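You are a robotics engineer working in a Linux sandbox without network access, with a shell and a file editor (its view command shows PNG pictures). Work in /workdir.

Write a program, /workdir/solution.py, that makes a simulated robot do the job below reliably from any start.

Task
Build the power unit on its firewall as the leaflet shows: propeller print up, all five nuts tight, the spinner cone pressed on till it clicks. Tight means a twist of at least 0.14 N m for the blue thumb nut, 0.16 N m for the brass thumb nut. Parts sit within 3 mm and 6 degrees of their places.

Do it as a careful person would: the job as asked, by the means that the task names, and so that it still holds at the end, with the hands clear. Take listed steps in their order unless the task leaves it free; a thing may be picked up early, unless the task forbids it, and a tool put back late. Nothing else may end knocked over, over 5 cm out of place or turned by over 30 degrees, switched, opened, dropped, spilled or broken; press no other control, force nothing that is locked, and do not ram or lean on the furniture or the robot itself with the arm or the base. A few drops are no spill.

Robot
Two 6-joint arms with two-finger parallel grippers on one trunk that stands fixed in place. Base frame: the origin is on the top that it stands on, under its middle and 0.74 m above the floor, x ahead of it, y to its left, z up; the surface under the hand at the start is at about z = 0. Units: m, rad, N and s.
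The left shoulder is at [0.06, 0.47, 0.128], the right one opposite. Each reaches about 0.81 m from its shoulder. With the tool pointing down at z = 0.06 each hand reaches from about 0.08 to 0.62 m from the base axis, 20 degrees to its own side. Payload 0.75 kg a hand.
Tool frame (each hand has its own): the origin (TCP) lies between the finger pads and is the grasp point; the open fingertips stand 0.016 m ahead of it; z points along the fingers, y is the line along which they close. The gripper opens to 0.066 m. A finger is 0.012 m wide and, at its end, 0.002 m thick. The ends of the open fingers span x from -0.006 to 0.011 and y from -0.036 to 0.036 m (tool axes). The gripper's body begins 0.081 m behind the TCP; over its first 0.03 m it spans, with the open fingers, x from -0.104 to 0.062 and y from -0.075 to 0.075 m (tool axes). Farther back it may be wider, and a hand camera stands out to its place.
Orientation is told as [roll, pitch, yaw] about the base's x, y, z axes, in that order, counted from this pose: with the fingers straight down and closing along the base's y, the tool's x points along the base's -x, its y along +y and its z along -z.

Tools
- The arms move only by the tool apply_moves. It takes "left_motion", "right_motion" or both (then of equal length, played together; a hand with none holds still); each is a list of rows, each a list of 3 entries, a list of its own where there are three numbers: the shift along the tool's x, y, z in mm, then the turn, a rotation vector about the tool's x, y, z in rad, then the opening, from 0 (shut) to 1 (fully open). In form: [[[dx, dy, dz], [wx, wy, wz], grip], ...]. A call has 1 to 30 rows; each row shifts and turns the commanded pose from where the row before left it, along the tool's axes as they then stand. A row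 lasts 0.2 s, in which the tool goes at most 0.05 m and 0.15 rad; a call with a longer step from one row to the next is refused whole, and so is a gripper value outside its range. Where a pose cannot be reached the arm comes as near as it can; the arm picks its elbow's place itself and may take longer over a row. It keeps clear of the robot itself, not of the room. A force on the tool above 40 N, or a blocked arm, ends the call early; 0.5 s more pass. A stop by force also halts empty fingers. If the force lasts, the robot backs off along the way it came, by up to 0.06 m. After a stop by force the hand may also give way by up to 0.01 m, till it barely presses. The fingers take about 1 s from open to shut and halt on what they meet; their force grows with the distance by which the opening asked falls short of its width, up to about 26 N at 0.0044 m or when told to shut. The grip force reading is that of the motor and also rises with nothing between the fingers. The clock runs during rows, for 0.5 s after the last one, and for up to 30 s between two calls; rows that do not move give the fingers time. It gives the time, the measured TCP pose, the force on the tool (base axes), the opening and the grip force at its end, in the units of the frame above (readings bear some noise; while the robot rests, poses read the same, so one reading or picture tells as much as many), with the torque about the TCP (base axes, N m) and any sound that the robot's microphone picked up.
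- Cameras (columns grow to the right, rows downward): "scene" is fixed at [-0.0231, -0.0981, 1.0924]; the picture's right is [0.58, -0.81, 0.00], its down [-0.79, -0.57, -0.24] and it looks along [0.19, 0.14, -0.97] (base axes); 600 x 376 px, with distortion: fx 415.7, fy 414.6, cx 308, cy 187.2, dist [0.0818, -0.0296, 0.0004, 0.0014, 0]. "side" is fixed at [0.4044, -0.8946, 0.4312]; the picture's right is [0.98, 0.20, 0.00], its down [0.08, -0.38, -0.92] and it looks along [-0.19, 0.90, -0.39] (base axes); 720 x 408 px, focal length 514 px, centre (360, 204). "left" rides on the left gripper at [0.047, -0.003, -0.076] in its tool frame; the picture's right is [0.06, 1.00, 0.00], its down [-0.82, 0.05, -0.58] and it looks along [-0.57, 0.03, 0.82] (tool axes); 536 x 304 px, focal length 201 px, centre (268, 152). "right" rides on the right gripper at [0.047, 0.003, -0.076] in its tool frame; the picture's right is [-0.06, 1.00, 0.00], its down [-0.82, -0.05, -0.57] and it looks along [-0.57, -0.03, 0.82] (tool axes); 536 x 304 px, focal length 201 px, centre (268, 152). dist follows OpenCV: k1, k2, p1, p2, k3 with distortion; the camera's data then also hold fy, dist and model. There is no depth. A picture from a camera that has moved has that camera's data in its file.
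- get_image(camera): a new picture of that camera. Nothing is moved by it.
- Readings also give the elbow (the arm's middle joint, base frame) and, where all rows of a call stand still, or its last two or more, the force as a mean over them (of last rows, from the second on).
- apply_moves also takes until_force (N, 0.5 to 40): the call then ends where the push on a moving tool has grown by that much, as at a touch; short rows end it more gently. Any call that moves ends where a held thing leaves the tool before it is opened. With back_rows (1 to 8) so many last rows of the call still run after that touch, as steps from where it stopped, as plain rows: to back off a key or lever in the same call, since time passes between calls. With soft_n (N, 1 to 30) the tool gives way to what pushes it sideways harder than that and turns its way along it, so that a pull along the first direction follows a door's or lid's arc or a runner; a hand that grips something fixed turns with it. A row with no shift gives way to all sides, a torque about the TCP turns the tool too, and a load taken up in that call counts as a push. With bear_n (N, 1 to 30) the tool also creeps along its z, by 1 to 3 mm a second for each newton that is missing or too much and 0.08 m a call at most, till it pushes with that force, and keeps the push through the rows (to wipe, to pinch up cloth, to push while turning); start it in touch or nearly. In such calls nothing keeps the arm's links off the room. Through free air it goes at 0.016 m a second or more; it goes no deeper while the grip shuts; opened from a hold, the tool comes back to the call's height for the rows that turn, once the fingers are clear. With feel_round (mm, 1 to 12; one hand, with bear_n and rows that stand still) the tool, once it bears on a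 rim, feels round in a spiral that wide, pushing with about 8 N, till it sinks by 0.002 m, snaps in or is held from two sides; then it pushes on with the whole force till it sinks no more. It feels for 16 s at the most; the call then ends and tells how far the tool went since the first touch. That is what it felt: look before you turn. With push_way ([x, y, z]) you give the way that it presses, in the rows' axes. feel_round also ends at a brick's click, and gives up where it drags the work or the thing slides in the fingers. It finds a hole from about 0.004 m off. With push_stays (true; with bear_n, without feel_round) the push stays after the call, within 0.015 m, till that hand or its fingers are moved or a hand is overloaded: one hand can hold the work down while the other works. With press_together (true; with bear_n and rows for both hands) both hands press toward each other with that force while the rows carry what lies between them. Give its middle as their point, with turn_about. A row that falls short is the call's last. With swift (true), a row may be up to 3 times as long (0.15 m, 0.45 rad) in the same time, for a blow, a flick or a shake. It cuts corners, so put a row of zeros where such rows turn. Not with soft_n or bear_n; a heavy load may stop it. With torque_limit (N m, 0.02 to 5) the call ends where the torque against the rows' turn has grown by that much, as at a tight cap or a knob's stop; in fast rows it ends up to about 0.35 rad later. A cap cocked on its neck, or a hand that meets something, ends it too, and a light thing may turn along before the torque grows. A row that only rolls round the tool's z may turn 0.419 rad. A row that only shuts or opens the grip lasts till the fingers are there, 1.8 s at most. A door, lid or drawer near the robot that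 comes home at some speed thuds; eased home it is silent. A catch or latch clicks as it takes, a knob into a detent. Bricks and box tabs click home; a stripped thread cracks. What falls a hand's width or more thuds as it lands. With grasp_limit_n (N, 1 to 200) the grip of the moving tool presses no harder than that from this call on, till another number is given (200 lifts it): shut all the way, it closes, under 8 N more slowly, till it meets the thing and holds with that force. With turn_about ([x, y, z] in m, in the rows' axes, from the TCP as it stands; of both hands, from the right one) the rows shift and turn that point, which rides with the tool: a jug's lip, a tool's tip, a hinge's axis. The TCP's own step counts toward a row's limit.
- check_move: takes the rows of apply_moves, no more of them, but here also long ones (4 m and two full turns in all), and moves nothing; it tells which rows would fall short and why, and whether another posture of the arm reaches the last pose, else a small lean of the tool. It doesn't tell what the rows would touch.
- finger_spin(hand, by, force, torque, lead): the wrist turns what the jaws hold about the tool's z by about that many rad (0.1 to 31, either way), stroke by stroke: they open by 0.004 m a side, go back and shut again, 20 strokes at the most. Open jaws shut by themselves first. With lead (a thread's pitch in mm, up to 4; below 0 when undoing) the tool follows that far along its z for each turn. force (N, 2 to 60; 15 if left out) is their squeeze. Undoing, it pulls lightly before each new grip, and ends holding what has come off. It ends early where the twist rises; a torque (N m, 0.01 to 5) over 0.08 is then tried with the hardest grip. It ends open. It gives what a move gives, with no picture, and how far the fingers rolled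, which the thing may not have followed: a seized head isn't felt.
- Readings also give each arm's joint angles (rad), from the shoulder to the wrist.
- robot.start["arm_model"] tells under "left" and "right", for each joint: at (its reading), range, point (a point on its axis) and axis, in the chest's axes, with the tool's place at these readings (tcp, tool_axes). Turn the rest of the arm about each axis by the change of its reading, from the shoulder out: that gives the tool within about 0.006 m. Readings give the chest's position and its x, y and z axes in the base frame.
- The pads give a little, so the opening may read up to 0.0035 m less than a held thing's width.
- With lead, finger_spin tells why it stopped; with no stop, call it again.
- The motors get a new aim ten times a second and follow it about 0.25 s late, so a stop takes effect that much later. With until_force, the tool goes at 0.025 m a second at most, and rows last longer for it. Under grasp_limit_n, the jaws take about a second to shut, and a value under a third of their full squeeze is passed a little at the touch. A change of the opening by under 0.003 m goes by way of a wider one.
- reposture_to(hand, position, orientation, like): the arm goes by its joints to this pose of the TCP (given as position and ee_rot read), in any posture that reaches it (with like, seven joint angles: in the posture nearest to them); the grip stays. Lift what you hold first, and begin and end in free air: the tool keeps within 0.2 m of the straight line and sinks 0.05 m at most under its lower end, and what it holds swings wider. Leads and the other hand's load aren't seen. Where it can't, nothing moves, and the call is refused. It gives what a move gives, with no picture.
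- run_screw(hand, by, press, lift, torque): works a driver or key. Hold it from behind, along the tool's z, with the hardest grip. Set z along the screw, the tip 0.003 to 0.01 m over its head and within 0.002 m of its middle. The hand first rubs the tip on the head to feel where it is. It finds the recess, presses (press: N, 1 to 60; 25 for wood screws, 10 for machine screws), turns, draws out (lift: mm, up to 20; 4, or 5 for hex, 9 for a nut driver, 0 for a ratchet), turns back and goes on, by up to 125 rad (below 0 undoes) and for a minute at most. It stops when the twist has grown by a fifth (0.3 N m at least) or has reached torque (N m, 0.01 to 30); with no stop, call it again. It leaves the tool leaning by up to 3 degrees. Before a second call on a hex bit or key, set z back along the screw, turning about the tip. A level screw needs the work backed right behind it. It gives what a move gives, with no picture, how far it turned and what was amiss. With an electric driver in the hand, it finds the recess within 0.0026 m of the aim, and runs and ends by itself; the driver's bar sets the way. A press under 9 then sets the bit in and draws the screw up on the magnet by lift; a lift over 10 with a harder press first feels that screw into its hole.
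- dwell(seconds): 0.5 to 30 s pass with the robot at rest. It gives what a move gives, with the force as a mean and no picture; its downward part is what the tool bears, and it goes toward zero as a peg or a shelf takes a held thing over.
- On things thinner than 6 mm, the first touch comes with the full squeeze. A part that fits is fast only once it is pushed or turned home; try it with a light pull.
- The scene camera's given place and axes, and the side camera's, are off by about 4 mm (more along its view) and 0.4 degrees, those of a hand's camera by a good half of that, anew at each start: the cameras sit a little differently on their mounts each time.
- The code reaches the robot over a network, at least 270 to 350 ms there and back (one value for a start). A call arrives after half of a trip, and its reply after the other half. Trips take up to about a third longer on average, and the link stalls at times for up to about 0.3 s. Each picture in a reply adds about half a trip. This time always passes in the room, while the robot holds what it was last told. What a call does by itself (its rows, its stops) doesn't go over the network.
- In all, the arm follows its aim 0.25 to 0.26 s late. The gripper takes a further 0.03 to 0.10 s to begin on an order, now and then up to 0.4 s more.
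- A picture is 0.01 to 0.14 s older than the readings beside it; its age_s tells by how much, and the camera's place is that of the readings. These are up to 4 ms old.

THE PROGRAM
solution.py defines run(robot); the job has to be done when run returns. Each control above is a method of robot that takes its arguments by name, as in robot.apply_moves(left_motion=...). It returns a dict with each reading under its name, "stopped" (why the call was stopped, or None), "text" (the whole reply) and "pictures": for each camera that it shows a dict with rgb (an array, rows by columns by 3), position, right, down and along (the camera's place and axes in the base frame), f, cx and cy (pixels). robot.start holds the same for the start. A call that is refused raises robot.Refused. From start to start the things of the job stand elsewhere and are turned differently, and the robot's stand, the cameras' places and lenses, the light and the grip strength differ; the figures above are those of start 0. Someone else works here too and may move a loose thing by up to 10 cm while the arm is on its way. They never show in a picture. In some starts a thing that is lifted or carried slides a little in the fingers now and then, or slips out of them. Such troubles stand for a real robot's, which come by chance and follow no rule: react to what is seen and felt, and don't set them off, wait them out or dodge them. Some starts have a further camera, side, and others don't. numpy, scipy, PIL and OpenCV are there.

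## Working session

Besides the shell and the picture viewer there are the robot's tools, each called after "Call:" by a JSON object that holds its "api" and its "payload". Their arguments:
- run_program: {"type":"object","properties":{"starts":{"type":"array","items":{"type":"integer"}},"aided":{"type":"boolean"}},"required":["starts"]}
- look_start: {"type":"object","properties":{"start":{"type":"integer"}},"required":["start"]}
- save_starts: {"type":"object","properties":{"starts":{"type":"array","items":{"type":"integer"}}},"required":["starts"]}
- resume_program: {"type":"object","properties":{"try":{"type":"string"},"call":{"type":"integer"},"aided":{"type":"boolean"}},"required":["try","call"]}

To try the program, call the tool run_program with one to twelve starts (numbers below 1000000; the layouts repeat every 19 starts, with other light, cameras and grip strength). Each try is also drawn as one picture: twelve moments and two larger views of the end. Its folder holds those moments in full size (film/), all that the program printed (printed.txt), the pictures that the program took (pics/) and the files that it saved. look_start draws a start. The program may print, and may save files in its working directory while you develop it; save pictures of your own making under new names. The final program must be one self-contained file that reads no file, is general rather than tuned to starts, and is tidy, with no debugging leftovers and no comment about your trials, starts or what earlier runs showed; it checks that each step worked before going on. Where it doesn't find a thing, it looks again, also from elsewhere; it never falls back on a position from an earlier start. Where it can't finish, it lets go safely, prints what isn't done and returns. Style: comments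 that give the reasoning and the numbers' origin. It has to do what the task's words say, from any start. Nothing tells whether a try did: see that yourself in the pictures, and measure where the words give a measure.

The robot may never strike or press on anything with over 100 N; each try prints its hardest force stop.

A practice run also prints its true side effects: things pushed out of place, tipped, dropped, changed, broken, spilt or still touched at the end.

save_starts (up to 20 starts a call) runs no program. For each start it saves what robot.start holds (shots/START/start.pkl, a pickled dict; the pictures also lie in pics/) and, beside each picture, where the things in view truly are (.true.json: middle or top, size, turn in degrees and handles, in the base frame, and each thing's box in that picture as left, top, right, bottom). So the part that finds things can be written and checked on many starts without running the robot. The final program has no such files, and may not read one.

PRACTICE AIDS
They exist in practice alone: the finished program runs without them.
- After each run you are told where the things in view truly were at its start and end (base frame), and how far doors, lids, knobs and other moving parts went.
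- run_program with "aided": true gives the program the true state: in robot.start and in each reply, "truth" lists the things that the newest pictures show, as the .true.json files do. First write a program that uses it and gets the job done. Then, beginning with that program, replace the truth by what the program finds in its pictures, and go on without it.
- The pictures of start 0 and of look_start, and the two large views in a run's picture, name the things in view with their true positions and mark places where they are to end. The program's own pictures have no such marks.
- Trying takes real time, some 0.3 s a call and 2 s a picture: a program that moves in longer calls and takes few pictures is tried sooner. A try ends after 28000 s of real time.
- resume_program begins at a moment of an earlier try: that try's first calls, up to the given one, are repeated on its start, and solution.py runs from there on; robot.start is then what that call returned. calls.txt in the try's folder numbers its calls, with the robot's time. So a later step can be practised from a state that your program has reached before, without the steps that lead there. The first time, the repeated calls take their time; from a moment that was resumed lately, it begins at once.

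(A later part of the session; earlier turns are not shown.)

```bash
cd /workdir && cat src/d_view.py src/e_room.py
```

```text
# ------------------------------------------------------------------------------------------------
# Pictures. Each one is matched to the board's ruling and the firewall's edges to get its true pose.
# ------------------------------------------------------------------------------------------------
def sample(image, uv):
    """The image at fractional pixel positions, 0 outside it."""
    flat = uv.reshape(-1, 2).astype(np.float32)
    grid = np.vstack([flat, np.zeros((1024 - len(flat) % 1024, 2), np.float32)]).reshape(-1, 1024, 2)
    values = cv2.remap(image, grid, None, cv2.INTER_LINEAR)
    return values.reshape((-1,) + image.shape[2:])[:len(flat)].reshape(uv.shape[:-1] + image.shape[2:])


def blur(image, sigma):
    return cv2.GaussianBlur(image, (0, 0), sigma)


def peaks(profiles, offsets):
    """The place, to a fraction of a step, and the height of each row's maximum (0 at a row's end)."""
    i, k = profiles[:, 1:-1].argmax(1) + 1, np.arange(len(profiles))
    a, b, c = profiles[k, i - 1], profiles[k, i], profiles[k, i + 1]
    between = np.clip(0.5 * (a - c) / np.minimum(a - 2 * b + c, -1e-9), -0.5, 0.5)
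    return offsets[i] + between * (offsets[1] - offsets[0]), b * ((b >= a) & (b >= c))


def _ruling():
    """Points on the board's lines with the lines' directions, but for those under the stand."""
    rows = [(x, y, 0, 1) for x in np.arange(-3, 4) * GRID for y in np.arange(-0.43, 0.431, 0.01)]
    rows += [(x, y, 1, 0) for y in np.arange(-8, 9) * GRID for x in np.arange(-0.155, 0.156, 0.01)]
    rows = np.array(rows) + np.r_[BOARD_MIDDLE, 0, 0]
    rows = rows[(abs(rows[:, :2]) > BASE_HALF + 0.01).any(1)]
    return np.c_[rows[:, :2], np.full(len(rows), BOARD_TOP)], np.c_[rows[:, 2:], np.zeros(len(rows))]


def _ply_edges():
    """Points on the firewall's outline, anticlockwise, but for those under its two clamps."""
    points, ways = [], []
    for k in range(4):
        out, way = heading(k * np.pi / 2), heading((k + 1) * np.pi / 2)
        for s in np.arange(-0.048, 0.049, 0.004):
            if k % 2 == 0 or abs(s) > 0.014:
                points.append(out * PLY_HALF + way * s + PLY_TOP * EZ)
                ways.append(way)
    return np.array(points), np.array(ways)


RULING, PLY_EDGES = _ruling(), _ply_edges()


class View:
    """A hand camera's picture with the camera's true pose C."""

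    def __init__(self, picture, C):
        self.rgb, self.C = picture["rgb"].astype(np.float32), C
        self.f, self.centre = picture["f"], np.array([picture["cx"], picture["cy"]]) - 0.5
        self.size = np.array(self.rgb.shape[1::-1])
        self.hidden = np.zeros(self.rgb.shape[:2], np.uint8)

    def hide_fingers(self, tool, width):
        for side in (1, -1):
            outline = cv2.convexHull(self.project(apply(tool, finger_points(width, side))).astype(np.float32))
            cv2.fillConvexPoly(self.hidden, outline.round().astype(np.int32), 1)
        self.hidden = cv2.dilate(self.hidden, np.ones((5, 5), np.uint8))

    def project(self, points, C=None):
        C = self.C if C is None else C
        local = (points - C[:3, 3]) @ C[:3, :3]
        return local[..., :2] / np.maximum(local[..., 2:], 1e-3) * self.f + self.centre

    def ray(self, uv):
        local = (np.asarray(uv, float) - self.centre) / self.f
        return np.concatenate([local, np.ones(local.shape[:-1] + (1,))], -1) @ self.C[:3, :3].T

    def on_plane(self, uv, z):
        ray = self.ray(uv)
        return self.C[:3, 3] + ray * ((z - self.C[2, 3]) / np.minimum(ray[..., 2:], -1e-3))

    def shows(self, uv, margin=2):
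        inside = ((uv > margin) & (uv < self.size - 1 - margin)).all(-1)
        at = np.clip(uv + 0.5, 0, self.size - 1).astype(int)
        return inside & (self.hidden[at[..., 1], at[..., 0]] == 0)

    @cached_property
    def features(self):
        """Images, by name, that depend little on the light: the table and the board count as grey."""
        uv = np.mgrid[4:self.size[0]:8, 4:self.size[1]:8].reshape(2, -1).T
        xy, colours = self.on_plane(uv, 0)[:, :2], self.rgb[uv[:, 1], uv[:, 0]]
        grey = self.shows(uv) & (xy > WORK_AREA[0]).all(1) & (xy < WORK_AREA[1]).all(1) & (colours.min(1) > 45)
        r, g, b = cv2.split(blur(self.rgb, 0.5) / (np.median(colours[grey], axis=0) if grey.sum() > 30 else 130))
        light, window = np.log((r + g + b) / 3 + 0.15), np.ones((11, 11), np.uint8)
        return {"light": light, "dark": -light, "blue": (b - r) / (b + r + 0.15),
                "yellow": (g - b) / (g + b + 0.15), "red": (r - g) / (r + g + 0.15),
                "pit": cv2.morphologyEx(light, cv2.MORPH_BLACKHAT, window),
                "gleam": cv2.morphologyEx(light, cv2.MORPH_TOPHAT, window)}

    def across(self, image, points, ways, reach, along):
        """Profiles of the image across projected lines: those points that show, their pixels,
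        the pixel normals (to the right of the way, seen from above), the offsets, the profiles."""
        uv = self.project(points)
        keep = self.shows(uv) & (length(points - self.C[:3, 3]) < 0.55)
        points, uv = points[keep], uv[keep]
        tangent = unit(self.project(points + ways[keep] * MM) - uv)
        normal = np.c_[-tangent[:, 1], tangent[:, 0]]
        offsets = np.arange(-reach - 1, reach + 1.01, 0.5)
        grid = (uv[:, None, None] + offsets[:, None, None] * normal[:, None, None]
                + np.arange(-along, along + 1)[:, None] * tangent[:, None, None])
        return points, uv, normal, offsets, sample(image, grid).mean(2)


class BoardMatch:
    """Finds a view's camera pose from the ruling and the firewall, starting from a prediction."""

    def __init__(self, view):
        self.view = view
        # The ruling is thin, a few percent lighter than the grey board: a top-hat of the log image.
        grey = blur(np.log(view.rgb.mean(2) + 8), 0.8)
        lines = grey - cv2.morphologyEx(grey, cv2.MORPH_OPEN, np.ones((9, 9), np.uint8))
        smooth = np.log(blur(view.rgb, 1) + 8)
        tint = smooth - smooth.mean(2, keepdims=True)
        plain = (smooth.mean(2) > np.log(70)) & (abs(tint).max(2) < 0.15) & (view.hidden == 0)
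        self.plain = cv2.erode(plain.astype(np.uint8), np.ones((7, 7), np.uint8))
        self.lines = np.clip(lines - cv2.blur(lines, (15, 15)), -0.06, 0.06) * self.plain
        self.wood = blur(view.rgb[..., :2].mean(2) - view.rgb[..., 2], 0.6)

    def _matches(self, reach):
        points, uv, normal, offsets, profiles = self.view.across(self.lines, *RULING, reach, 4)
        where, height = peaks(profiles, offsets)
        keep = height > 0.008
        found = [points[keep], normal[keep], (uv + where[:, None] * normal)[keep], np.minimum(height[keep] / 0.03, 1)]
        points, uv, normal, offsets, profiles = self.view.across(self.wood, *PLY_EDGES, reach + 0.5, 2)
        where, height = peaks(profiles[:, :-2] - profiles[:, 2:], offsets[1:-1])
        keep = (height > 12) & self.view.shows(uv + (reach + 2) * normal) & self.view.shows(uv - (reach + 2) * normal)
        edges = [points[keep], normal[keep], (uv + where[:, None] * normal)[keep], np.ones(keep.sum())]
        return [np.concatenate(pair) for pair in zip(found, edges)]

    def _refine(self, C, predicted, firmness, reaches):
        view = self.view
        for reach in reaches:
            view.C = C
            points, normal, uv, weight = self._matches(reach)
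            for _ in range(3):
                error = ((view.project(points, C) - uv) * normal).sum(1)
                J = np.array([((view.project(points, nudged(C, d)) - uv) * normal).sum(1) - error
                              for d in 1e-5 * np.eye(6)]).T / 1e-5
                # 0.6 px of noise a point, and next to no say for points that are far off.
                W = weight / (1 + (error / max(reach / 2, 0.7)) ** 2) ** 2 / 0.6 ** 2
                information, slope = J.T @ (J * W[:, None]), J.T @ (W * error)
                step = -np.linalg.solve(information + firmness, slope + firmness @ difference(C, predicted))
                C = nudged(C, step)
        off = difference(C, predicted)
        support = (weight * np.exp(-2 * error ** 2)).sum()
        return support - min(off @ firmness @ off, 100) / 2, support, weight.sum(), C, information, slope + information @ step

    def _guesses(self, predicted, cov):
        """The likeliest of many poses drawn about the prediction, by a blurred copy of the lines."""
        view = self.view
        soft = blur(np.maximum(self.lines, 0), 1.5)
        soft = (soft - cv2.blur(soft, (17, 17))) * self.plain
        edge = length(np.dstack([cv2.Sobel(blur(self.wood, 1.5), -1, *d) for d in ((1, 0), (0, 1))]))
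        edge = np.minimum(edge / 100, 1) * 0.02
        draws = np.random.default_rng(0).multivariate_normal(np.zeros(6), cov, 2500, method="eigh")
        poses = np.array([nudged(predicted, x) for x in draws])
        scores = np.zeros(len(poses))
        for image, points in ((soft, RULING[0][::2]), (edge, PLY_EDGES[0][::2])):
            points = points[(abs(view.project(points, predicted) - view.centre) < view.centre + 20).all(1)]
            local = (points - poses[:, None, :3, 3]) @ poses[:, :3, :3]
            scores += sample(image, local[..., :2] / np.maximum(local[..., 2:], 1e-3) * view.f + view.centre).sum(1)
        return list(poses[np.argsort(-scores)[:6]])

    def fit(self, predicted, cov, guesses=None):
        """Sets the view's pose; gives what Calibration.add needs, or None if the match is poor."""
        firmness = np.linalg.inv(cov)
        sure = np.sqrt(np.trace(cov[:3, :3])) / 0.15 + np.sqrt(np.trace(cov[3:, 3:])) < 3 / self.view.f
        if sure:
            fits = [self._refine(predicted, predicted, firmness, (3, 2, 1.5))]
        else:
            guesses = guesses or [predicted] + self._guesses(predicted, cov)
            fits = [self._refine(C, predicted, firmness, (6, 4, 3, 2, 1.5)) for C in guesses]
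        _, support, total, C, information, slope = max(fits, key=lambda fit: fit[0])
        self.quality = sure, support, total
        good = support > (15 if sure else 70) and support > 0.65 * total
        self.view.C = C if good else predicted
        return (C, information, slope) if good else None

    def first_fit(self, predicted, cov):
        """As fit, while the stand's place is not yet known: the ruling repeats, so the search starts
        from a square of wood in a dark frame."""
        view, step = self.view, 0.004
        axis = np.arange(-0.3, 0.3, step)
        plane = np.stack(np.meshgrid(axis, axis, [PLY_TOP], indexing="ij"), -1)[:, :, 0]
        wood = sample(np.clip(self.wood / (view.rgb.mean(2) + 20) * 5 - 0.5, 0, 1), view.project(plane))
        inner, outer = int(2 * PLY_HALF / step) | 1, int(0.14 / step) | 1
        fill = cv2.blur(wood, (inner, inner))
        score = fill - (cv2.blur(wood, (outer, outer)) * outer ** 2 - fill * inner ** 2) / (outer ** 2 - inner ** 2)
        if score.max() < 0.45:
            return None
        C = nudged(predicted, np.r_[-plane[np.unravel_index(score.argmax(), score.shape)][:2], 0, 0, 0, 0])
        orbit = np.vstack([np.cross(np.eye(3), C[:3, 3] - PLY_TOP * EZ).T, np.eye(3)])    # round the firewall
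        spread = orbit @ orbit.T * 0.045 ** 2 + np.diag([0.003] * 3 + [0.002] * 3) ** 2
        return self.fit(predicted, cov, [C] + self._guesses(C, spread))


# ------------------------------------------------------------------------------------------------
# Keeping clear. A solid is a row: the middle and the half sides of an upright box, a radius that is
# added round it sideways, and a padding added all round. That covers boxes, posts and balls.
# ------------------------------------------------------------------------------------------------
def box(low, high):
    return np.r_[np.add(low, high) / 2, np.subtract(high, low) / 2, 0, 0]


def post(xy, radius, top, padding=0.0):
    return np.r_[xy[:2], top / 2, 0, 0, top / 2, radius, padding]


def ball_solids(balls):
    return np.c_[balls[:, :3], np.zeros((len(balls), 4)), balls[:, 3]]


# A loose part may be moved unseen, so the hands travel above the tallest: the motor ends at 0.09 m.
HIGH = 0.1
CLUTTER = box((-1, -1, 0), (1, 1, HIGH - 0.017))


def fixed_solids(arms):
    solids = [box((-1, -1, -0.1), (1, 1, 0)), box((0.36, -1, 0), (1, 1, 1)), box((-1, 0.635, 0), (1, 1, 1)),
              box((*(BOARD_MIDDLE - BOARD_HALF), 0), (*(BOARD_MIDDLE + BOARD_HALF), BOARD_TOP)),
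              box((*-BASE_HALF, 0), (*BASE_HALF, BASE_TOP)), box((-PLY_HALF, -PLY_HALF, 0), (PLY_HALF, PLY_HALF, PLY_TOP))]
    solids += [post((0, side * 0.056), 0.012, 0.044) for side in (1, -1)]                   # the clamps
    solids += [post(xy, 0.003, STUD_TOP) for xy in STUDS] + [post(xy, 0.003, 0.029) for xy in PEGS]
    solids += [post(xy, radius, top) for xy in RESTS for radius, top in ((0.009, REST_TOP), (0.003, 0.034))]
    # The leaflet leans back by 28 degrees; it may stand some centimetres to either side.
    solids += [box((0.165 + 0.53 * z, -0.28, z), (0.4, 0.28, z + 0.03)) for z in np.arange(0, 0.28, 0.03)]
    # The robot refuses to come within about 0.02 m of its own feet and of its mast, which leans back.
    for arm in arms:
        solids += [post(arm.shoulder, 0.068, 0.155, 0.028), post(arm.shoulder, 0.098, 0.018, 0.02)]
    mast = arms[0].cal.foot()[:3, 3]
    solids += [post(mast, 0.045, 0.04, 0.012), post(mast, 0.028, 0.1, 0.02), post(mast - 0.02 * EX, 0.025, 0.6, 0.02)]
    return np.array(solids)


def clearance(balls, solids):
    """The least gap between any of the balls (x, y, z, radius) and any of the solids."""
    def gaps(points, solids):
        out = np.maximum(abs(points[:, None] - solids[:, :3]) - solids[:, 3:6], 0)
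        return np.hypot(np.maximum(np.hypot(out[..., 0], out[..., 1]) - solids[:, 6], 0), out[..., 2]) - solids[:, 7]
    low, high = balls[:, :3].min(0), balls[:, :3].max(0)
    near = (abs(solids[:, :3] - (low + high) / 2) < (high - low) / 2 + solids[:, 3:6] + 0.06
            + solids[:, 6:].sum(1, keepdims=True)).all(1)
    return (gaps(balls[:, :3], solids[near]) - balls[:, 3:]).min(initial=0.06)


def hand_balls(width, load=np.zeros((0, 4))):
    """The hand and its load as balls in the tool frame. Their radii are the margin that the hand's
    pose calls for: 1.5 mm at the fingertips, and 2.5 degrees about them."""
    points = np.vstack([finger_points(width, 1), finger_points(width, -1), BODY])
    return np.vstack([np.c_[points, 0.0015 + 0.044 * length(points - TIP)], load])


def placed(M, balls):
    return np.c_[apply(M, balls[:, :3]), balls[:, 3]]


def arm_clearance(arm, q, balls, solids):
    """The gap of the hand's balls and of the arm at the joints q. The upper arm ends in a corner
    0.06 m behind the elbow, which is what comes nearest to a wall."""
    M, points, axes = arm.chain.links(q + arm.cal.offsets(q))
    corner = points[1] + turn(-0.2 * axes[1]) @ (points[2] - points[1])
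    links = np.c_[[corner, points[2], points[3], (points[3] + points[4]) / 2, points[4]], np.full(5, 0.04)]
    foot = arm.cal.foot()
    return min(clearance(placed(foot @ M, balls), solids), clearance(placed(foot, links), solids))


def route(arm, goal, balls, solids):
    """Joint angles to run through on the way to goal: the lowest way that keeps clear, so that
    what is carried has not far to fall. Both ends may lie nearer to things than the rest."""
    def lifted(q, z):
        M = arm.cal.tool(q)
        inward = unit((arm.shoulder - M[:3, 3]) * [1, 1, 0])
        for share in (0, 0.5, 1, 2, -0.5):
            rise = max(z - M[2, 3], 0)
            up = arm.joints(pose(rise * (EZ + share * inward)) @ M, q)
            if up is not None:
                return up
        return q

    def worst(knots):
        stations = np.concatenate([np.linspace(a, b, int(abs(b - a) @ REACH_PER_JOINT / 0.02) + 2)[1:]
                                   for a, b in zip([arm.q] + knots, knots)])
        from_ends = [np.maximum(0, abs(stations - end) @ REACH_PER_JOINT - 0.02) for end in (arm.q, goal)]
        wanted = np.minimum(0.015, np.minimum(ends[0] + 0.1 * from_ends[0], ends[1] + 0.1 * from_ends[1]))
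        least = 0.0
        for q, gap in zip(stations, wanted):
            least = min(least, arm_clearance(arm, q, balls, solids) - gap)
            if least < best[0]:
                break
        return least

    ends = [min(arm_clearance(arm, q, balls, solids), 0.01) - 0.002 for q in (arm.q, goal)]
    lowest = min(arm.cal.tool(q)[2, 3] for q in (arm.q, goal))
    ways = [lambda: [goal]] + [lambda z=z: [lifted(arm.q, z), lifted(goal, z), goal]
                               for z in np.arange(lowest + 0.03, 0.3, 0.035)]
    # Last resort: draw the arm in to a middling posture, and swing and roll it there.
    ways.append(lambda: [lifted(arm.q, 0.2)] + [np.r_[q[0], -0.25, 1.7, 0, 1.75, q[5]] for q in (arm.q, goal)]
                + [lifted(goal, 0.2), goal])
    best = -np.inf, None
    for way in ways:
        knots = way()
        best = max(best, (worst(knots), knots), key=lambda pair: pair[0])
        if best[0] >= 0:
            break
    if best[0] < -0.012:
        raise NoWay(f"no clear way for the {arm.side} arm")
    return best[1]


REACH_PER_JOINT = np.array([0.45, 0.45, 0.35, 0.2, 0.2, 0.12])      # the hand's travel per radian, about


def strain(q):
    """A cost for postures in which the arm is imprecise or has little room left."""
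    return (6 * max(0.8 - q[2], 0) + 2 * max(q[2] - 2.2, 0) + 2 * max(0.7 - q[4], 0) + 2 * max(q[4] - 2, 0)
            + 0.3 * abs(q[3]) + 0.1 * abs(q[5]) + 2 * max(abs(q[5]) - 2.6, 0))


def viewpoints(arm, point, solids, distance, elevation=58 * DEG):
    """Postures from which the camera sees the point between the open fingers, one for each side
    that allows it: (cost, the camera's bearing, joints)."""
    found, balls, all_solids = [], hand_balls(OPEN), np.vstack([solids, CLUTTER])
    for yaw in np.arange(0, 2 * np.pi, 30 * DEG):
        for extra, (farther, steeper, off_axis) in enumerate(
                [(0, 0, 32), (0, 0, 15), (0.03, 10, 38), (0.04, -12, 15), (0.07, 15, 38), (0.1, 0, 20)]):
            up = min(elevation + steeper * DEG, 85 * DEG)
            M = hand_pose(np.zeros(3), yaw, np.pi / 2 - up - off_axis * DEG)
            sight = np.sin(up) * EZ - np.cos(up) * heading(yaw)
            M[:3, 3] = point + (distance + farther) * sight - M[:3, :3] @ arm.cal.eye()[:3, 3]
            M = raised(M, max(HIGH - apply(M, TIP)[2], 0))
            q = arm.joints(M)
            if q is not None and arm_clearance(arm, q, balls, all_solids) > 0.008:
                blocked = clearance(np.c_[point + np.outer(np.arange(0.03, 0.2, 0.015), sight), np.zeros(12)], solids) < 0.004
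                found.append((0.35 * extra + 0.5 * strain(q) + 2 * blocked, yaw, q))
                break
    return found
```

```bash
cd /workdir && cat src/f_parts.py
```

```text
# ------------------------------------------------------------------------------------------------
# The parts. Each has its frame at the middle of its foot, with z along its hole; sizes are in mm.
# In a picture a part is a few convex pieces, whose outlines show as steps in one feature image.
# ------------------------------------------------------------------------------------------------
# step: inside less outside, for a plain edge (signed unless either is set; 0 for a piece that only
# hides others). face: 0 for a body; 1 or -1 for a mark that shows from above its top or below its
# foot; GLINT for the bright streak along a metal part that lies on its side.
Piece = namedtuple("Piece", "points feature step face either hole", defaults=(0, False, False))
GLINT = 2
# A patch that gives a part away: above this level in a feature, so many mm^2 large, so high up.
Clue = namedtuple("Clue", "feature level least most height")


def lathe(*profile, at=(0, 0), n=24):
    return MM * (np.vstack([ring(radius, z, n) for radius, z in profile]) + [*at, 0])


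def ball_ring(count, radius, z, size):
    return MM * np.c_[ring(radius, z, count), np.full(count, size)]


def holes(radius, top):
    return [Piece(lathe((radius, z), n=16), "light", -0.4, face, hole=True) for z, face in ((top, 1), (0, -1))]


@dataclass(eq=False)
class Kind:
    name: str
    count: int
    pieces: list
    clues: list
    balls: np.ndarray        # its bulk, for keeping clear of it
    pinch: float             # how high above its foot the fingers hold it
    width: float             # its width there
    symmetry: int = 0        # it looks the same so many times in a turn; 0 if round
    resting: tuple = ()      # the tilts (degrees), other than upright, in which it lies on a level floor
    leaning: tuple = ()      # about those in which it leans on something, such as the board's edge
    reversible: bool = False
    weight: float = 0.0      # N, where it matters to the arm

    def __post_init__(self):
        self.points = np.vstack([piece.points for piece in self.pieces])
        self.radius, self.height = length(self.points[:, :2]).max(), self.points[:, 2].max()
        self.middle = pose(self.height / 2 * EZ)

    @cached_property
    def on_pin(self):
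        """The same with a stud or the shaft in its hole, which then doesn't look black."""
        return replace(self, pieces=[piece for piece in self.pieces if not piece.hole])


def _spacer():
    pieces = [Piece(lathe((6.5, 0), (6.5, 25)), "light", 0.15, either=True), *holes(2.3, 25)]
    pieces += [Piece(lathe((6.5, z)), "light", 0.15, face, True) for z, face in ((25, 1), (0, -1))]
    pieces += [Piece(lathe((2, 0), (2, 25), n=8), "light", 0.3, GLINT)]
    return Kind("spacer", 4, pieces, [Clue("pit", 0.45, 4, 70, 25), Clue("gleam", 0.3, 30, 250, 10)],
                np.vstack([ball_ring(1, 0, z, 7.5) for z in (5, 12.5, 20)]), 0.015, 0.013, resting=(90,), reversible=True)


def _nut(name, count, radius, collar, hole, feature, step):
    # Coloured edges show about 0.4 mm inside their true place.
    pieces = [Piece(lathe((radius - 0.5, 3.8), (radius - 0.5, 11.7)), feature, step), *holes(hole, 11.7),
              Piece(lathe((collar, 0), (collar, 3.8)), feature, step)]
    pieces += [Piece(lathe((r, z)), "light", 0.2, face, True)
               for r, z, face in ((radius - 0.2, 11.7, 1), (radius - 0.2, 3.8, -1), (collar, 0, -1))]
    return Kind(name, count, pieces, [Clue(feature, step, 0.8 * radius ** 2, 9 * radius ** 2, 8)],
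                ball_ring(8, radius - 5, 6.5, 6), 0.008, 2 * radius * MM, resting=(90, 180), leaning=(40, 140))


def _motor():
    pieces = [Piece(lathe((20.5, 32.6), (20.5, 34.8), (12, 43)), "red", 0.25, 1),
              Piece(lathe((20.5, 4), (20.5, 33)), "light", 0), Piece(lathe((4, 43), (4, 78), n=8), "light", 0)]
    pieces += [Piece(lathe((8, 0), (8, 3.2), at=xy / MM, n=16), "light", -0.2) for xy in STUDS]
    bar = MM * np.array([[x, y, z] for x in (-52, 52) for y in (-6.1, 6.1) for z in (0, 3.2)])
    pieces += [Piece(bar @ turn(side * np.pi / 4 * EZ), "light", -0.2) for side in (1, -1)]
    arms = [placed(pose(R=turn(np.pi / 4 * EZ)), ball_ring(4, radius, 0, 8)) for radius in (28, 40, 53)]
    balls = [ball_ring(6, 9, 22, 13), ball_ring(1, 0, 33, 14)] + [ball_ring(1, 0, z, 5) for z in (50, 58, 66, 74)]
    return Kind("motor", 1, pieces, [Clue("red", 0.35, 400, 3000, 35)], np.vstack(arms + balls), 0.026, 0.042, 4,
                leaning=(12,), weight=2.3)


def _disc(name, radius, thickness, step, either, clues):
    balls = [ball_ring(int(r), r, thickness / 2, 4) for r in np.arange(radius - 3, 4, -7)]
    pieces = [Piece(lathe((radius, 0), (radius, thickness), n=36), "light", step, either=either)]
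    return Kind(name, 1, pieces, clues, np.vstack(balls), thickness / 2 * MM, 2 * radius * MM,
                leaning=(15,), reversible=True)


def _propeller():
    # Along a blade: the distance from the hub, the half width, and how far the twist lifts one edge.
    blade = np.array([[11, 6.7, 1], [30, 9.9, 2.6], [50, 12.7, 2.6], [75, 13.9, 1.7], [105, 12, 1.2],
                      [124, 8.9, 1], [135, 4.6, 1], [141, 0.5, 0]])
    edges = MM * np.array([[x, side * y, 5.5 + side * lift] for x, y, lift in blade for side in (1, -1)])
    pieces = [Piece(edges * [side, side, 1], "blue", -0.08) for side in (1, -1)]
    pieces += [Piece(lathe((11.3, 0), (11.3, 11)), "blue", -0.08), *holes(3.7, 11)]
    x = np.arange(-135, 136, 9)
    balls = MM * np.c_[x, 0 * x, np.full(len(x), 5.5), np.interp(abs(x), *blade.T[:2]).clip(8)]
    return Kind("propeller", 1, pieces, [Clue("yellow", 0.08, 3000, 8000, 6)], balls, 0.006, 0.022, 2, leaning=(8,))


def _cone():
    profile = [(24.4, 0), (23.5, 12), (21.6, 22), (18.7, 30), (15.3, 38), (11.2, 45), (6.7, 51), (1.5, 54)]
    # A slot for the blades, 24 wide and 12 high, runs through its foot along x and leaves two skirts.
    skirt = MM * np.array([[r * np.sin(a), r * np.cos(a), z] for r, z in profile[:2]
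                           for a in np.linspace(-1, 1, 9) * np.arccos(12 / r)])
    pieces = [Piece(lathe(*profile[1:]), "yellow", 0.25)]
    pieces += [Piece(skirt * [1, side, 1], "yellow", 0.25) for side in (1, -1)]
    balls = [ball_ring(10, 18, 7, 8), ball_ring(1, 0, 20, 23), ball_ring(1, 0, 44, 13)]
    return Kind("cone", 1, pieces, [Clue("yellow", 0.45, 900, 4500, 22)], np.vstack(balls), 0.016, 0.048, 2,
                resting=(118,), leaning=(20,))


SPACER, MOTOR, PROPELLER, CONE = _spacer(), _motor(), _propeller(), _cone()
BLUE_NUT = _nut("blue nut", 4, 10, 6.5, 2.2, "blue", 0.2)
BRASS_NUT = _nut("brass nut", 1, 12.5, 7.8, 3.8, "yellow", 0.14)
BACKPLATE = _disc("backplate", 25.5, 4, -0.2, False, [Clue("dark", 0.15, 1200, 3200, 3)])
WASHER = _disc("washer", 11, 3, 0.12, True, [Clue("gleam", 0.15, 60, 500, 3), Clue("pit", 0.2, 15, 120, 3)])
KINDS = [MOTOR, CONE, PROPELLER, BLUE_NUT, BACKPLATE, BRASS_NUT, WASHER, SPACER]      # the plainest to see first


@dataclass(eq=False)
class Part:
    kind: Kind
    pose: np.ndarray = None      # None while its place is unknown
    fitted: bool = False         # it sits in its place in the unit

    @property
    def middle(self):
        return apply(self.pose, self.kind.middle[:3, 3])

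    @property
    def balls(self):
        return np.zeros((0, 4)) if self.pose is None else placed(self.pose, self.kind.balls)


def outline(kind, P, view):
    """Where the part's edges would show at the pose P. For each piece that shows: the piece, points
    along its outline (part frame), their pixels, and the outward normals there."""
    eye = apply(inverse(P), view.C[:3, 3])
    hulls = []
    for piece in kind.pieces:
        if abs(P[2, 2]) < 0.5 if piece.face == GLINT else piece.face * (unit(eye - piece.points[0])[2] - 0.3 * piece.face) >= 0:
            uv = view.project(apply(P, piece.points))
            order = cv2.convexHull(uv.astype(np.float32), returnPoints=False).ravel()
            order = np.r_[order, order[0]]
            sides = np.diff(uv[order], axis=0)
            hulls.append((piece, piece.points[order], uv[order], unit(sides[:, ::-1] * [1, -1]), length(sides)))
    for piece, points, uv, normals, sides in hulls:
        if piece.step and len(sides) > 2:
            ends = np.r_[0, np.cumsum(sides)]
            count = int(np.clip(ends[-1] / 2.5, 12, 60))
            i, t = np.divmod(np.interp((np.arange(count) + 0.5) / count * ends[-1], ends, np.arange(len(ends))), 1)
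            i = i.astype(int)
            points = points[i] + t[:, None] * (points[i + 1] - points[i])
            at, normals = view.project(apply(P, points)), normals[i]
            keep = view.shows(at + 1.5 * normals) & view.shows(at - 1.5 * normals)
            for other, _, corners, out, _ in hulls:
                if other is not piece and other.face == piece.face == 0:
                    keep &= ((at + normals) @ out.T - (corners[:-1] * out).sum(1)).max(1) > 0
            if keep.any():
                yield piece, points[keep], at[keep], normals[keep]


# merit: edge points found less a share of those missed; shares: the share found, for each view that
# has the part in sight; cov: of the pose of its middle.
Fit = namedtuple("Fit", "pose merit shares cov")


def fit_part(kind, prior, cov, views, reaches=(0.004, 0.002, 0, 0), guess=None):
    """Fits a part to the edges in the views, given a prior pose with the covariance of the shift and
    turn of its middle. Edges are sought within each of the reaches (m) in turn, 1.5 px at least."""
    start, firmness = prior @ kind.middle, np.linalg.inv(cov)
    M = start if guess is None else guess @ kind.middle
    for reach in reaches:
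        P = M @ inverse(kind.middle)
        rows, merit, shares = [np.zeros((0, 9))], 0.0, []
        for view in views:
            span = max(1.5, reach * view.f / length(M[:3, 3] - view.C[:3, 3]))
            offsets = np.arange(-np.ceil(span) - 1.5, np.ceil(span) + 1.6, 0.5)
            found = []
            for piece, points, uv, normals in outline(kind, P, view):
                profiles = sample(view.features[piece.feature], uv[:, None] + offsets[:, None] * normals[:, None])
                steps = (profiles[:, :-4] - profiles[:, 4:]) / piece.step
                error, height = peaks((abs(steps) if piece.either else steps) / (1 + (offsets[2:-2] / span) ** 2 / 4), offsets[2:-2])
                strength = np.clip(height, 0, 1)
                world = apply(P, points)
                local = (world - view.C[:3, 3]) @ view.C[:3, :3]
                slope = np.c_[normals, -(normals * local[:, :2]).sum(1) / local[:, 2]] * view.f / local[:, 2:] @ view.C[:3, :3].T
                rows.append(np.c_[slope, np.cross(world - M[:3, 3], slope), error, strength ** 2, np.full(len(uv), span)])
                found.append(strength * np.exp(-error ** 2))
            found = np.concatenate(found + [[]])
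            if len(found) >= 10:
                merit += max((found - 0.3).sum(), 0)
                shares.append(found.mean())
        J, (error, weight, span) = np.split(np.vstack(rows), [6], axis=1)[0], np.vstack(rows)[:, 6:].T
        step = np.zeros(6)
        for _ in range(3):
            # 1 px of noise a point, as neighbours err alike, and next to no say for those far off.
            W = weight / (1 + ((J @ step - error) / (0.7 * span)) ** 2) ** 2
            H = J.T @ (J * W[:, None]) + firmness
            step = np.linalg.solve(H, J.T @ (W * error) - firmness @ difference(M, start))
        M = nudged(M, step)
    return Fit(M @ inverse(kind.middle), merit, np.array(shares), np.linalg.inv(H))


def tilt_of(P):
    return np.arccos(np.clip(P[2, 2], -1, 1))


def on_floor(kind, xy, R, floor):
    """The pose in which a part with the axes R has its middle over xy and touches a level floor."""
    return pose(np.r_[xy[:2] - (R @ kind.middle[:3, 3])[:2], floor - (kind.points @ R[2]).min()], R)


LEVEL = np.diag([0.01, 0.01, 0.00012, 0.2 * DEG, 0.2 * DEG, 0.5]) ** 2     # of a part that stands flat
LOOSE = np.diag([0.01, 0.01, 0.004, 0.3, 0.3, 0.5]) ** 2


def best_fit(kind, guesses, views):
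    """The best fit from several (pose, covariance). Only the likeliest few are seen through."""
    wide = min(0.004 + 0.15 * kind.radius, 0.012)
    rough = [(fit_part(kind, P, cov, views, (wide, wide / 2, 0.002)), P, cov) for P, cov in guesses]
    rough.sort(key=lambda item: -item[0].merit)
    return max((fit_part(kind, P, cov, views, (0.003, 0.002, 0, 0), fit.pose) for fit, P, cov in rough[:3]),
               key=lambda fit: fit.merit)


def recognise(kind, xy, views):
    """How a part of this kind lies near xy, if there is one. It counts as lying on the level unless
    leaning explains the pictures clearly better."""
    floors = set(floor_at(np.r_[xy[:2], 0] + np.vstack([ring(0, 0, 1), ring(0.009, 0, 8)])))
    steps = int(kind.radius / 0.009) + 3
    spins = [turn(2 * np.pi / kind.symmetry * k / steps * EZ) for k in range(steps)] if kind.symmetry else [np.eye(3)]

    def attitudes(tilt):
        ways = [0] if tilt == 180 else range(0, 180 if kind.reversible and tilt == 90 else 360, 30 if kind.reversible else 45)
        return [turn(way * DEG * EZ) @ turn(tilt * DEG * EY) @ R for way in ways for R in spins[::2]]

    def rolling(R):
        return LEVEL + np.outer(*[np.r_[0, 0, 0, 0.5 * R[:, 2]]] * 2) + np.diag([0, 0, 0.0004, DEG, DEG, 0]) ** 2 * (abs(R[2, 2]) < 0.9)

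    best = best_fit(kind, [(on_floor(kind, xy, R, z), LEVEL) for z in floors for R in spins], views)
    if kind.resting:
        other = best_fit(kind, [(on_floor(kind, xy, R, z), rolling(R)) for z in floors
                                for tilt in kind.resting for R in attitudes(tilt)], views)
        best = max(best, other, key=lambda fit: fit.merit)
    if kind.leaning and REST_TOP not in floors:
        other = best_fit(kind, [(best.pose, LOOSE)] + [(on_floor(kind, xy, R, min(floors)), LOOSE)
                                                       for tilt in kind.leaning for R in attitudes(tilt)], views)
        if other.merit > 1.1 * best.merit + 2 and other.pose[:3, 2] @ best.pose[:3, 2] < np.cos(4 * DEG):
            best = other
    return best


SURE = 0.58      # parts that are there show 0.6 to 0.95 of their edges; other things 0.5 at most


def sureness(fit):
    """The share of its edges found in the better half of the views; others may be blocked."""
    return np.sort(fit.shares)[len(fit.shares) // 2 - (len(fit.shares) == 2):].mean() if len(fit.shares) else 0.0


def clue_places(kind, views):
    """Places at which the views show a clue to this kind of part, the most steadily seen first."""
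    places = []
    for view in views:
        for clue in kind.clues:
            mask = (view.features[clue.feature] > clue.level) & (view.hidden == 0)
            _, _, stats, middles = cv2.connectedComponentsWithStats(mask.astype(np.uint8))
            points = view.on_plane(middles[1:], clue.height * MM)
            for floor in (BOARD_TOP, BASE_TOP, PLY_TOP):
                higher = view.on_plane(middles[1:], floor + clue.height * MM)
                points = np.where(floor_at(higher)[:, None] >= floor, higher, points)
            sight = points - view.C[:3, 3]
            depth = sight @ view.C[:3, 2]
            area = stats[1:, 4] * (depth / view.f / MM) ** 2 * depth / length(sight)
            keep = (area > clue.least) & (area < clue.most) & (length(sight) < 0.42) & (unit(sight)[:, 2] < -0.5)
            places += list(points[keep & (points[:, :2] > WORK_AREA[0]).all(1) & (points[:, :2] < WORK_AREA[1]).all(1), :2])
    places, groups = np.array(places).reshape(-1, 2), []
    near = length(places[:, None] - places) < 0.005 + 0.3 * kind.radius
    while near.any():
        group = near[near.sum(1).argmax()].copy()
        groups.append(np.r_[np.median(places[group], axis=0), BOARD_TOP, group.sum()])
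        near[group], near[:, group] = False, False
    groups = np.array(groups).reshape(-1, 4)
    chances = sum(view.shows(view.project(groups[:, :3])) & (length(groups[:, :3] - view.C[:3, 3]) < 0.42) for view in views)
    return [group[:2] for group in groups[np.argsort(-groups[:, 3] / (chances + 2))]]


def best_views(views, point, count=4):
    """The views that have a point in plain sight: near ones first, and from different sides."""
    def cost(view):
        sight = point - view.C[:3, 3]
        return length(sight) * (2 + unit(sight)[2] + sum(max(unit(sight) @ way - 0.85, 0) * 3 for way in ways))

    left = [view for view in views if (point - view.C[:3, 3]) @ view.C[:3, 2] > 0.03
            and length(point - view.C[:3, 3]) < 0.45 and view.shows(view.project(point + ring(0.004, 0, 4)), 4).all()]
    chosen, ways = [], []
    while left and len(chosen) < count:
        chosen.append(min(left, key=cost))
        left.remove(chosen[-1])
        ways.append(unit(point - chosen[-1].C[:3, 3]))
    return chosen
```

```bash
cd /workdir && cat src/g_cell.py src/h_plan.py
```

```text
# ------------------------------------------------------------------------------------------------
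# The work cell: both arms, what they have seen, and moves that keep clear of it.
# ------------------------------------------------------------------------------------------------
class Cell:
    STAND_GUESS = np.array([0.35, 0.01])     # in the base frame: the middle of the space that both arms reach
    # Left-hand poses (x, y, z, yaw, lean) in the base frame, mirrored for the right: high above every
    # part, and unlike enough for the calibration to tell the joints' offsets apart.
    CALIBRATION = [(0.30, 0.12, 0.22, -45, 0), (0.30, 0.10, 0.18, -90, 0), (0.30, 0.23, 0.19, -90, -12),
                   (0.36, 0.22, 0.19, 0, 15), (0.25, 0.22, 0.19, 0, 0), (0.27, 0.33, 0.25, -40, 0)]
    PARKED = (0.26, 0.43, 0.22, -10, 0)

    def __init__(self, robot):
        self.robot = robot
        self.arms = [Arm(robot, side, self.STAND_GUESS) for side in ("left", "right")]
        self.parts = [Part(kind) for kind in KINDS for _ in range(kind.count)]
        self.fixed, self.working, self.held, self.visits = None, None, None, []

    @staticmethod
    def posture(arm, x, y, z, yaw, lean):
        mirror = 1 if arm.side == "left" else -1
        return arm.joints(hand_pose(apply(arm.cal.foot(), [x, mirror * y, z]), mirror * yaw * DEG, lean * DEG))

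    def look(self, arm):
        """Takes a picture, which also refines the arm's calibration."""
        picture = self.robot.get_image(camera=arm.side)["pictures"][arm.side]
        q = arm.chain.solve(camera_pose(picture) @ inverse(arm.cal.mount), arm.q)
        C, cov = arm.cal.predict(q)
        view = View(picture, C)
        view.hide_fingers(arm.cal.tool(q), arm.opening)
        match = BoardMatch(view)
        found = match.fit(C, cov) if arm.cal.sightings else match.first_fit(C, cov)
        if found:
            arm.cal.add(q, *found)
        view.tool = view.C @ inverse(arm.cal.eye())
        return view

    def calibrate(self):
        """Finds the stand, and each arm's errors. Gives the pictures taken once they were known."""
        views = []
        for arm in self.arms:
            arm.through([self.posture(arm, *self.PARKED)])
        for arm in self.arms:
            for _ in range(3):
                for place in self.CALIBRATION:
                    arm.through([self.posture(arm, *place)])
                    views += [self.look(arm)][:len(arm.cal.sightings) > 2]
                if len(arm.cal.sightings) >= 5:
                    break
            else:
                raise Trouble("the firewall stand and its board were not found")
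            arm.through([self.posture(arm, *self.PARKED)])
        self.fixed = fixed_solids(self.arms)
        return views

    def solids(self, without=None):
        return np.vstack([self.fixed] + [ball_solids(part.balls) for part in self.parts if part is not without])

    def travel(self, arm, q, width=None):
        """Takes an arm to the joints q, opening its empty fingers to a width on the way. Only one arm
        works at a time; the other waits by its foot."""
        if self.working not in (None, arm):
            self.park()
        self.working = arm
        part, H = self.held or (None, None)
        balls = hand_balls(max(arm.opening, width or 0), placed(H, part.kind.balls) if part else np.zeros((0, 4)))
        knots = route(arm, q, balls, np.vstack([self.solids(part), CLUTTER]))
        if width:
            arm.grip = min(width / OPEN, 1)
        if not arm.through(knots):
            raise Trouble(f"the {arm.side} arm was stopped on its way")

    def park(self):
        if self.working:
            self.travel(self.working, self.posture(self.working, *self.PARKED))
        self.working = None

    def visit(self, point, distance, without=None, arms=None):
        """Takes a picture of a point, from a side that it hasn't been seen from if there is one.
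        Gives a list of the one view, or of none."""
        def cost(option):
            arm, (own, yaw, q) = option
            again = sum(max(1.3 - abs(wrap(yaw - side)), 0) for place, side in self.visits if length(place - point) < 0.02)
            return own + 2.5 * again + 0.6 * abs(q - arm.q) @ REACH_PER_JOINT + 0.7 * (arm is not self.working)

        solids = self.solids(without)
        options = [(arm, viewpoint) for arm in arms or self.arms for viewpoint in viewpoints(arm, point, solids, distance)]
        for arm, (_, yaw, q) in sorted(options, key=cost)[:3]:
            try:
                self.travel(arm, q, OPEN)
            except NoWay:
                continue
            self.visits = self.visits[-40:] + [(point, yaw)]
            return [self.look(arm)]
        return []

    def survey(self):
        """Looks over the whole table, each arm on its own side."""
        places = [(0.06, 0.44), (0.06, 0.26), (0.06, 0.08), (-0.12, 0.08), (-0.3, 0.08), (-0.3, 0.26), (-0.12, 0.26), (-0.12, 0.44)]
        return [view for arm, mirror in zip(self.arms, (1, -1)) for x, y in places
                for view in self.visit(np.array([x, mirror * y, BOARD_TOP]), 0.27, arms=[arm])]

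    def refresh(self, views, near=None):
        """Finds missing parts in the views, and parts that have been moved to within 0.1 m of near."""
        def free(point):
            solids = self.solids()
            solids[:len(self.fixed), 7] = 0
            return clearance(np.array([[*point[:2], floor_at(point) + 0.011, 0]]), solids) > 0.002

        def still_there(part):
            return sureness(fit_part(part.kind, part.pose, LOOSE, best_views(views, part.middle))) > SURE

        for kind in KINDS:
            loose = [part for part in self.parts if part.kind is kind and not part.fitted]
            if not loose or (near is None and all(part.pose is not None for part in loose)):
                continue
            places = [xy for xy in clue_places(kind, views) if free(xy)]
            places = [xy for xy, resident in zip(RESTS, (BACKPLATE, WASHER, PROPELLER))
                      if resident is kind and loose[0].pose is None] + places
            tried = 0
            for xy in places:
                missing = [part for part in loose if part.pose is None]
                seen = best_views(views, np.r_[xy, floor_at(xy) + kind.height / 2])
                if len(seen) < 2 or not (missing or near is not None and length(xy - near[:2]) < 0.1):
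                    continue
                tried += 1
                if tried > (4 + 5 * kind.count if missing else 1 + kind.count // 2):
                    break
                found = Part(kind, (fit := recognise(kind, xy, seen)).pose)
                if sureness(fit) > SURE and (free(found.middle) or floor_at(xy) == REST_TOP):
                    moved = [part for part in loose if part.pose is not None
                             and length(part.middle - found.middle) < 0.125 and not still_there(part)]
                    for part in (missing + sorted(moved, key=lambda part: length(part.middle - found.middle)))[:1]:
                        part.pose = found.pose

    def hunt(self, part, near=None, views=()):
        """Looks for a part: in the views at hand, about its last place, and then all over the table."""
        def round_about():
            return [view for step in ring(0.09, 0, 5) for view in self.visit(np.r_[near[:2], BOARD_TOP] + step, 0.25)]

        def close_by():
            return [view for _ in range(2) for view in self.visit(np.r_[near[:2], BOARD_TOP], 0.27)]

        part.pose, views = None, list(views)
        for look_on in [list] + ([] if near is None else [close_by, round_about]) + [self.survey] * 3:
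            views += look_on()
            if views:
                self.refresh(views)
            if part.pose is not None:
                return
        raise Hopeless(f"a {part.kind.name} was not found")

    def inspect(self, part):
        """Measures a loose part's pose from two sides, close by. Gives the two views."""
        for _ in range(4):
            if part.pose is None:
                self.hunt(part)
            point, views = part.middle, []
            for count in (2, 1):
                views += [view for _ in range(count) for view in self.visit(point, 0.2, part)]
                fit = recognise(part.kind, point, views)
                if len(fit.shares) > 1 and np.sort(fit.shares)[-2:].mean() > SURE - 0.05:
                    part.pose = fit.pose
                    self.refresh(views, point)
                    return views
            self.hunt(part, point, views)
        raise Trouble(f"a {part.kind.name} could not be seen well enough")


# ------------------------------------------------------------------------------------------------
# Planning a carry: which arm takes a part, from which side and at what lean, and where it goes.
# The hand always comes down and goes up straight, with its fingers closing along a level line.
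# ------------------------------------------------------------------------------------------------
# A tool pose in which the fingers take or leave a part, and the joints high above it.
Stance = namedtuple("Stance", "cost M high")
# hold: the tool in the part's frame; goal: the part's pose where it is left.
Carry = namedtuple("Carry", "cost arm hold pick put goal")
YAWS = np.arange(24) * 15 * DEG


def spread(kind, leaving=False):
    """The opening with which the fingers come to a part, or leave it."""
    return min(kind.width + (0.012 if leaving else 0.018), OPEN)


def pinching(kind, P, yaw, lean):
    """The tool's pose that pinches a part, a little higher up if the fingertips would meet the floor."""
    M = hand_pose(apply(P, kind.pinch * EZ), yaw, lean) @ pose(-PINCH)
    tips = apply(M, np.vstack([finger_points(kind.width, side) for side in (1, -1)]))
    return raised(M, np.clip((floor_at(tips) - tips[:, 2]).max() + min(0.002, kind.height / 4), 0, 0.004))


class Planner:
    """Plans for one part among all the others."""

    def __init__(self, cell, part):
        self.arms, self.part, self.kind, self.solids = cell.arms, part, part.kind, cell.solids(part)
        self.balls = [hand_balls(spread(part.kind, leaving)) for leaving in (False, True)]
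        # A reversible part may stand on either end.
        self.ends = [part.pose] + [part.pose @ pose(self.kind.height * EZ, turn(np.pi * EX))] * self.kind.reversible

    def stance(self, arm, M, P, leaving, top=0.0):
        """None if the arm can't do M and the way up from it, till hand and part P are clear of top."""
        if not 0.17 < length(apply(M, WRIST) - arm.shoulder) < arm.span:
            return None
        balls = placed(M, self.balls[leaving])
        if clearance(balls, self.solids) < -0.001:
            return None
        lowest = min((balls[:, 2] - balls[:, 3]).min(), apply(P, self.kind.points)[:, 2].min())
        rise = max(HIGH - lowest, top + 0.016 - P[2, 3], 0.02)
        q = arm.joints(M)
        high = None if q is None else arm.joints(raised(M, rise), q)
        if high is None:
            return None
        gap = min(clearance(balls + [0, 0, dz, 0], self.solids) for dz in (0.008, 0.03))
        gap = min(gap, arm_clearance(arm, q, self.balls[leaving][-1:], self.solids),
                  arm_clearance(arm, high, self.balls[leaving], self.solids))
        if gap < -0.0005:
            return None
        return Stance(0.5 * (strain(q) + strain(high)) + 250 * max(0.006 - gap, 0), M, high)

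    def direct(self, goal, top):
        """The best carry that takes an upright part to the goal, which is on a pin that ends at top."""
        kind, P, best = self.kind, min(self.ends, key=tilt_of), None
        if tilt_of(P) > 3 * DEG:
            return None
        # The propeller's blades and the cone's slots leave two sides to hold them by.
        yaws = [0, np.pi] if kind.symmetry == 2 else YAWS
        for lean in np.array([0, 6, -6, 12, -12, 18, -18, 24, -24, 30, -30, 36]) * DEG:
            leaning = 4 * abs(lean)
            if best and best.cost < leaning + 0.2:
                break
            for arm in self.arms:
                puts = [(yaw, self.stance(arm, pinching(kind, goal, bearing(goal[:3, 0]) + yaw, lean), goal, True, top)) for yaw in yaws]
                puts = [(yaw, put) for yaw, put in puts if put]
                for yaw in yaws if puts else ():
                    pick = self.stance(arm, pinching(kind, P, bearing(P[:3, 0]) + yaw, lean), P, False)
                    for other, put in puts if pick else ():
                        cost = leaning + pick.cost + 1.5 * put.cost
                        if abs(wrap((other - yaw) * kind.symmetry)) < 1e-6 and (not best or cost < best.cost):
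                            best = Carry(cost, arm, inverse(P) @ pick.M, pick, put, goal @ pose(R=turn((other - yaw) * EZ)))
        return best

    def spots(self, arm, taker):
        """Level places with room round them, the handiest for both arms first."""
        room, places = min(self.kind.radius, 0.06) + 0.012, []
        for xy in np.mgrid[-0.3:0.13:0.025, -0.45:0.46:0.025].reshape(2, -1).T:
            floors = floor_at(np.r_[xy, 0] + ring(room, 0, 8))
            far = np.array([length(xy - hand.shoulder[:2]) for hand in (arm, taker)])
            if np.ptp(floors) == 0 and floors[0] <= BOARD_TOP and far.max() < 0.66:
                # Level floors aside, how far it is to the next thing.
                gap = min(clearance(np.array([[*xy, floors[0] + z, 0]]), self.solids[4:]) for z in (0.01, 0.07)) - self.kind.radius
                if gap > 0.012:
                    awkward = (np.maximum(far - [0.5, 0.48], 0) + np.maximum(0.27 - far, 0)).sum()
                    places.append((15 * awkward + 40 * max(0.045 - gap, 0) + length(xy - self.part.middle[:2]), *xy, floors[0]))
        return [np.array(place[1:]) for place in sorted(places)]

    def picks(self, arm):
        """For each tilt that the part would have under an upright hand: the best way to take it."""
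        best = {}
        for P in self.ends:
            axis = P[:3, 2]
            for yaw in YAWS + bearing(axis if tilt_of(P) % np.pi > 0.02 else P[:3, 0]):
                askew = abs(axis @ heading(yaw + np.pi / 2))
                along_blades = self.kind is not PROPELLER or abs(P[:3, 0] @ heading(yaw)) > 0.98
                for lean in np.arange(-45, 61, 7.5) * DEG if askew < 0.17 and along_blades else ():
                    pick = self.stance(arm, pinching(self.kind, P, yaw, lean), P, False)
                    # The lean at which the hand would hold the part upright.
                    upright = wrap(lean + np.arctan2(axis @ heading(yaw), axis[2]))
                    key = round(upright / (7.5 * DEG))
                    if pick and (cost := pick.cost + 1.5 * abs(lean) + 8 * askew) < best.get(key, [np.inf])[0]:
                        best[key] = cost, pick, P, upright
        return best.values()

    def aside(self, goal, top):
        """The best carry that stands the part upright on a free spot, from where the arm that is best
        placed for the goal can take it. If it can't be turned that far, it is left lying there."""
        kind, options = self.kind, []
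        taker = min(self.arms, key=lambda arm: length(goal[:3, 3] - arm.shoulder))
        # It falls upright while its pinched point is over its foot; half of that angle is used.
        tolerance = 0.55 * np.arctan2(length(kind.points[kind.points[:, 2] < 0.001, :2]).max(), max(kind.pinch, kind.radius / 2))
        for arm in self.arms:
            for cost, pick, P, upright in self.picks(arm):
                for lean in np.arange(-45, 61, 3.75) * DEG:
                    tilt = abs(wrap(lean - upright))
                    rest = min([0, *kind.resting], key=lambda rest: abs(tilt - rest * DEG))
                    off = abs(tilt - rest * DEG)
                    if off < (8 * DEG if rest else tolerance):
                        options.append((cost + 1.5 * abs(lean) + 2 * off / tolerance + rest / 12 + 0.5 * (arm is not taker),
                                        arm, pick, inverse(P) @ pick.M, lean))
        spots, best, refused = {arm: self.spots(arm, taker)[:30:3] for arm in self.arms}, None, set()
        for cost, arm, pick, hold, lean in sorted(options, key=lambda option: option[0])[:200]:
            if best and best.cost < cost + 0.6:
                break
            before = best
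            for rank, spot in enumerate(() if (arm, lean) in refused else spots[arm]):
                for yaw in YAWS[::2]:
                    P = on_floor(kind, spot, hand_pose(spot, yaw, lean)[:3, :3] @ hold[:3, :3].T, spot[2])
                    put = self.stance(arm, P @ hold, P, True)
                    if (put and (not best or cost + put.cost + 0.1 * rank < best.cost)
                            and clearance(placed(P, kind.balls), self.solids[4:]) > 0.008):
                        best = Carry(cost + put.cost + 0.1 * rank, arm, hold, pick, put, P)
                if best is not before and rank >= 1:
                    break
            if best is None and abs(lean) > 30 * DEG:
                refused.add((arm, lean))
        return best
```

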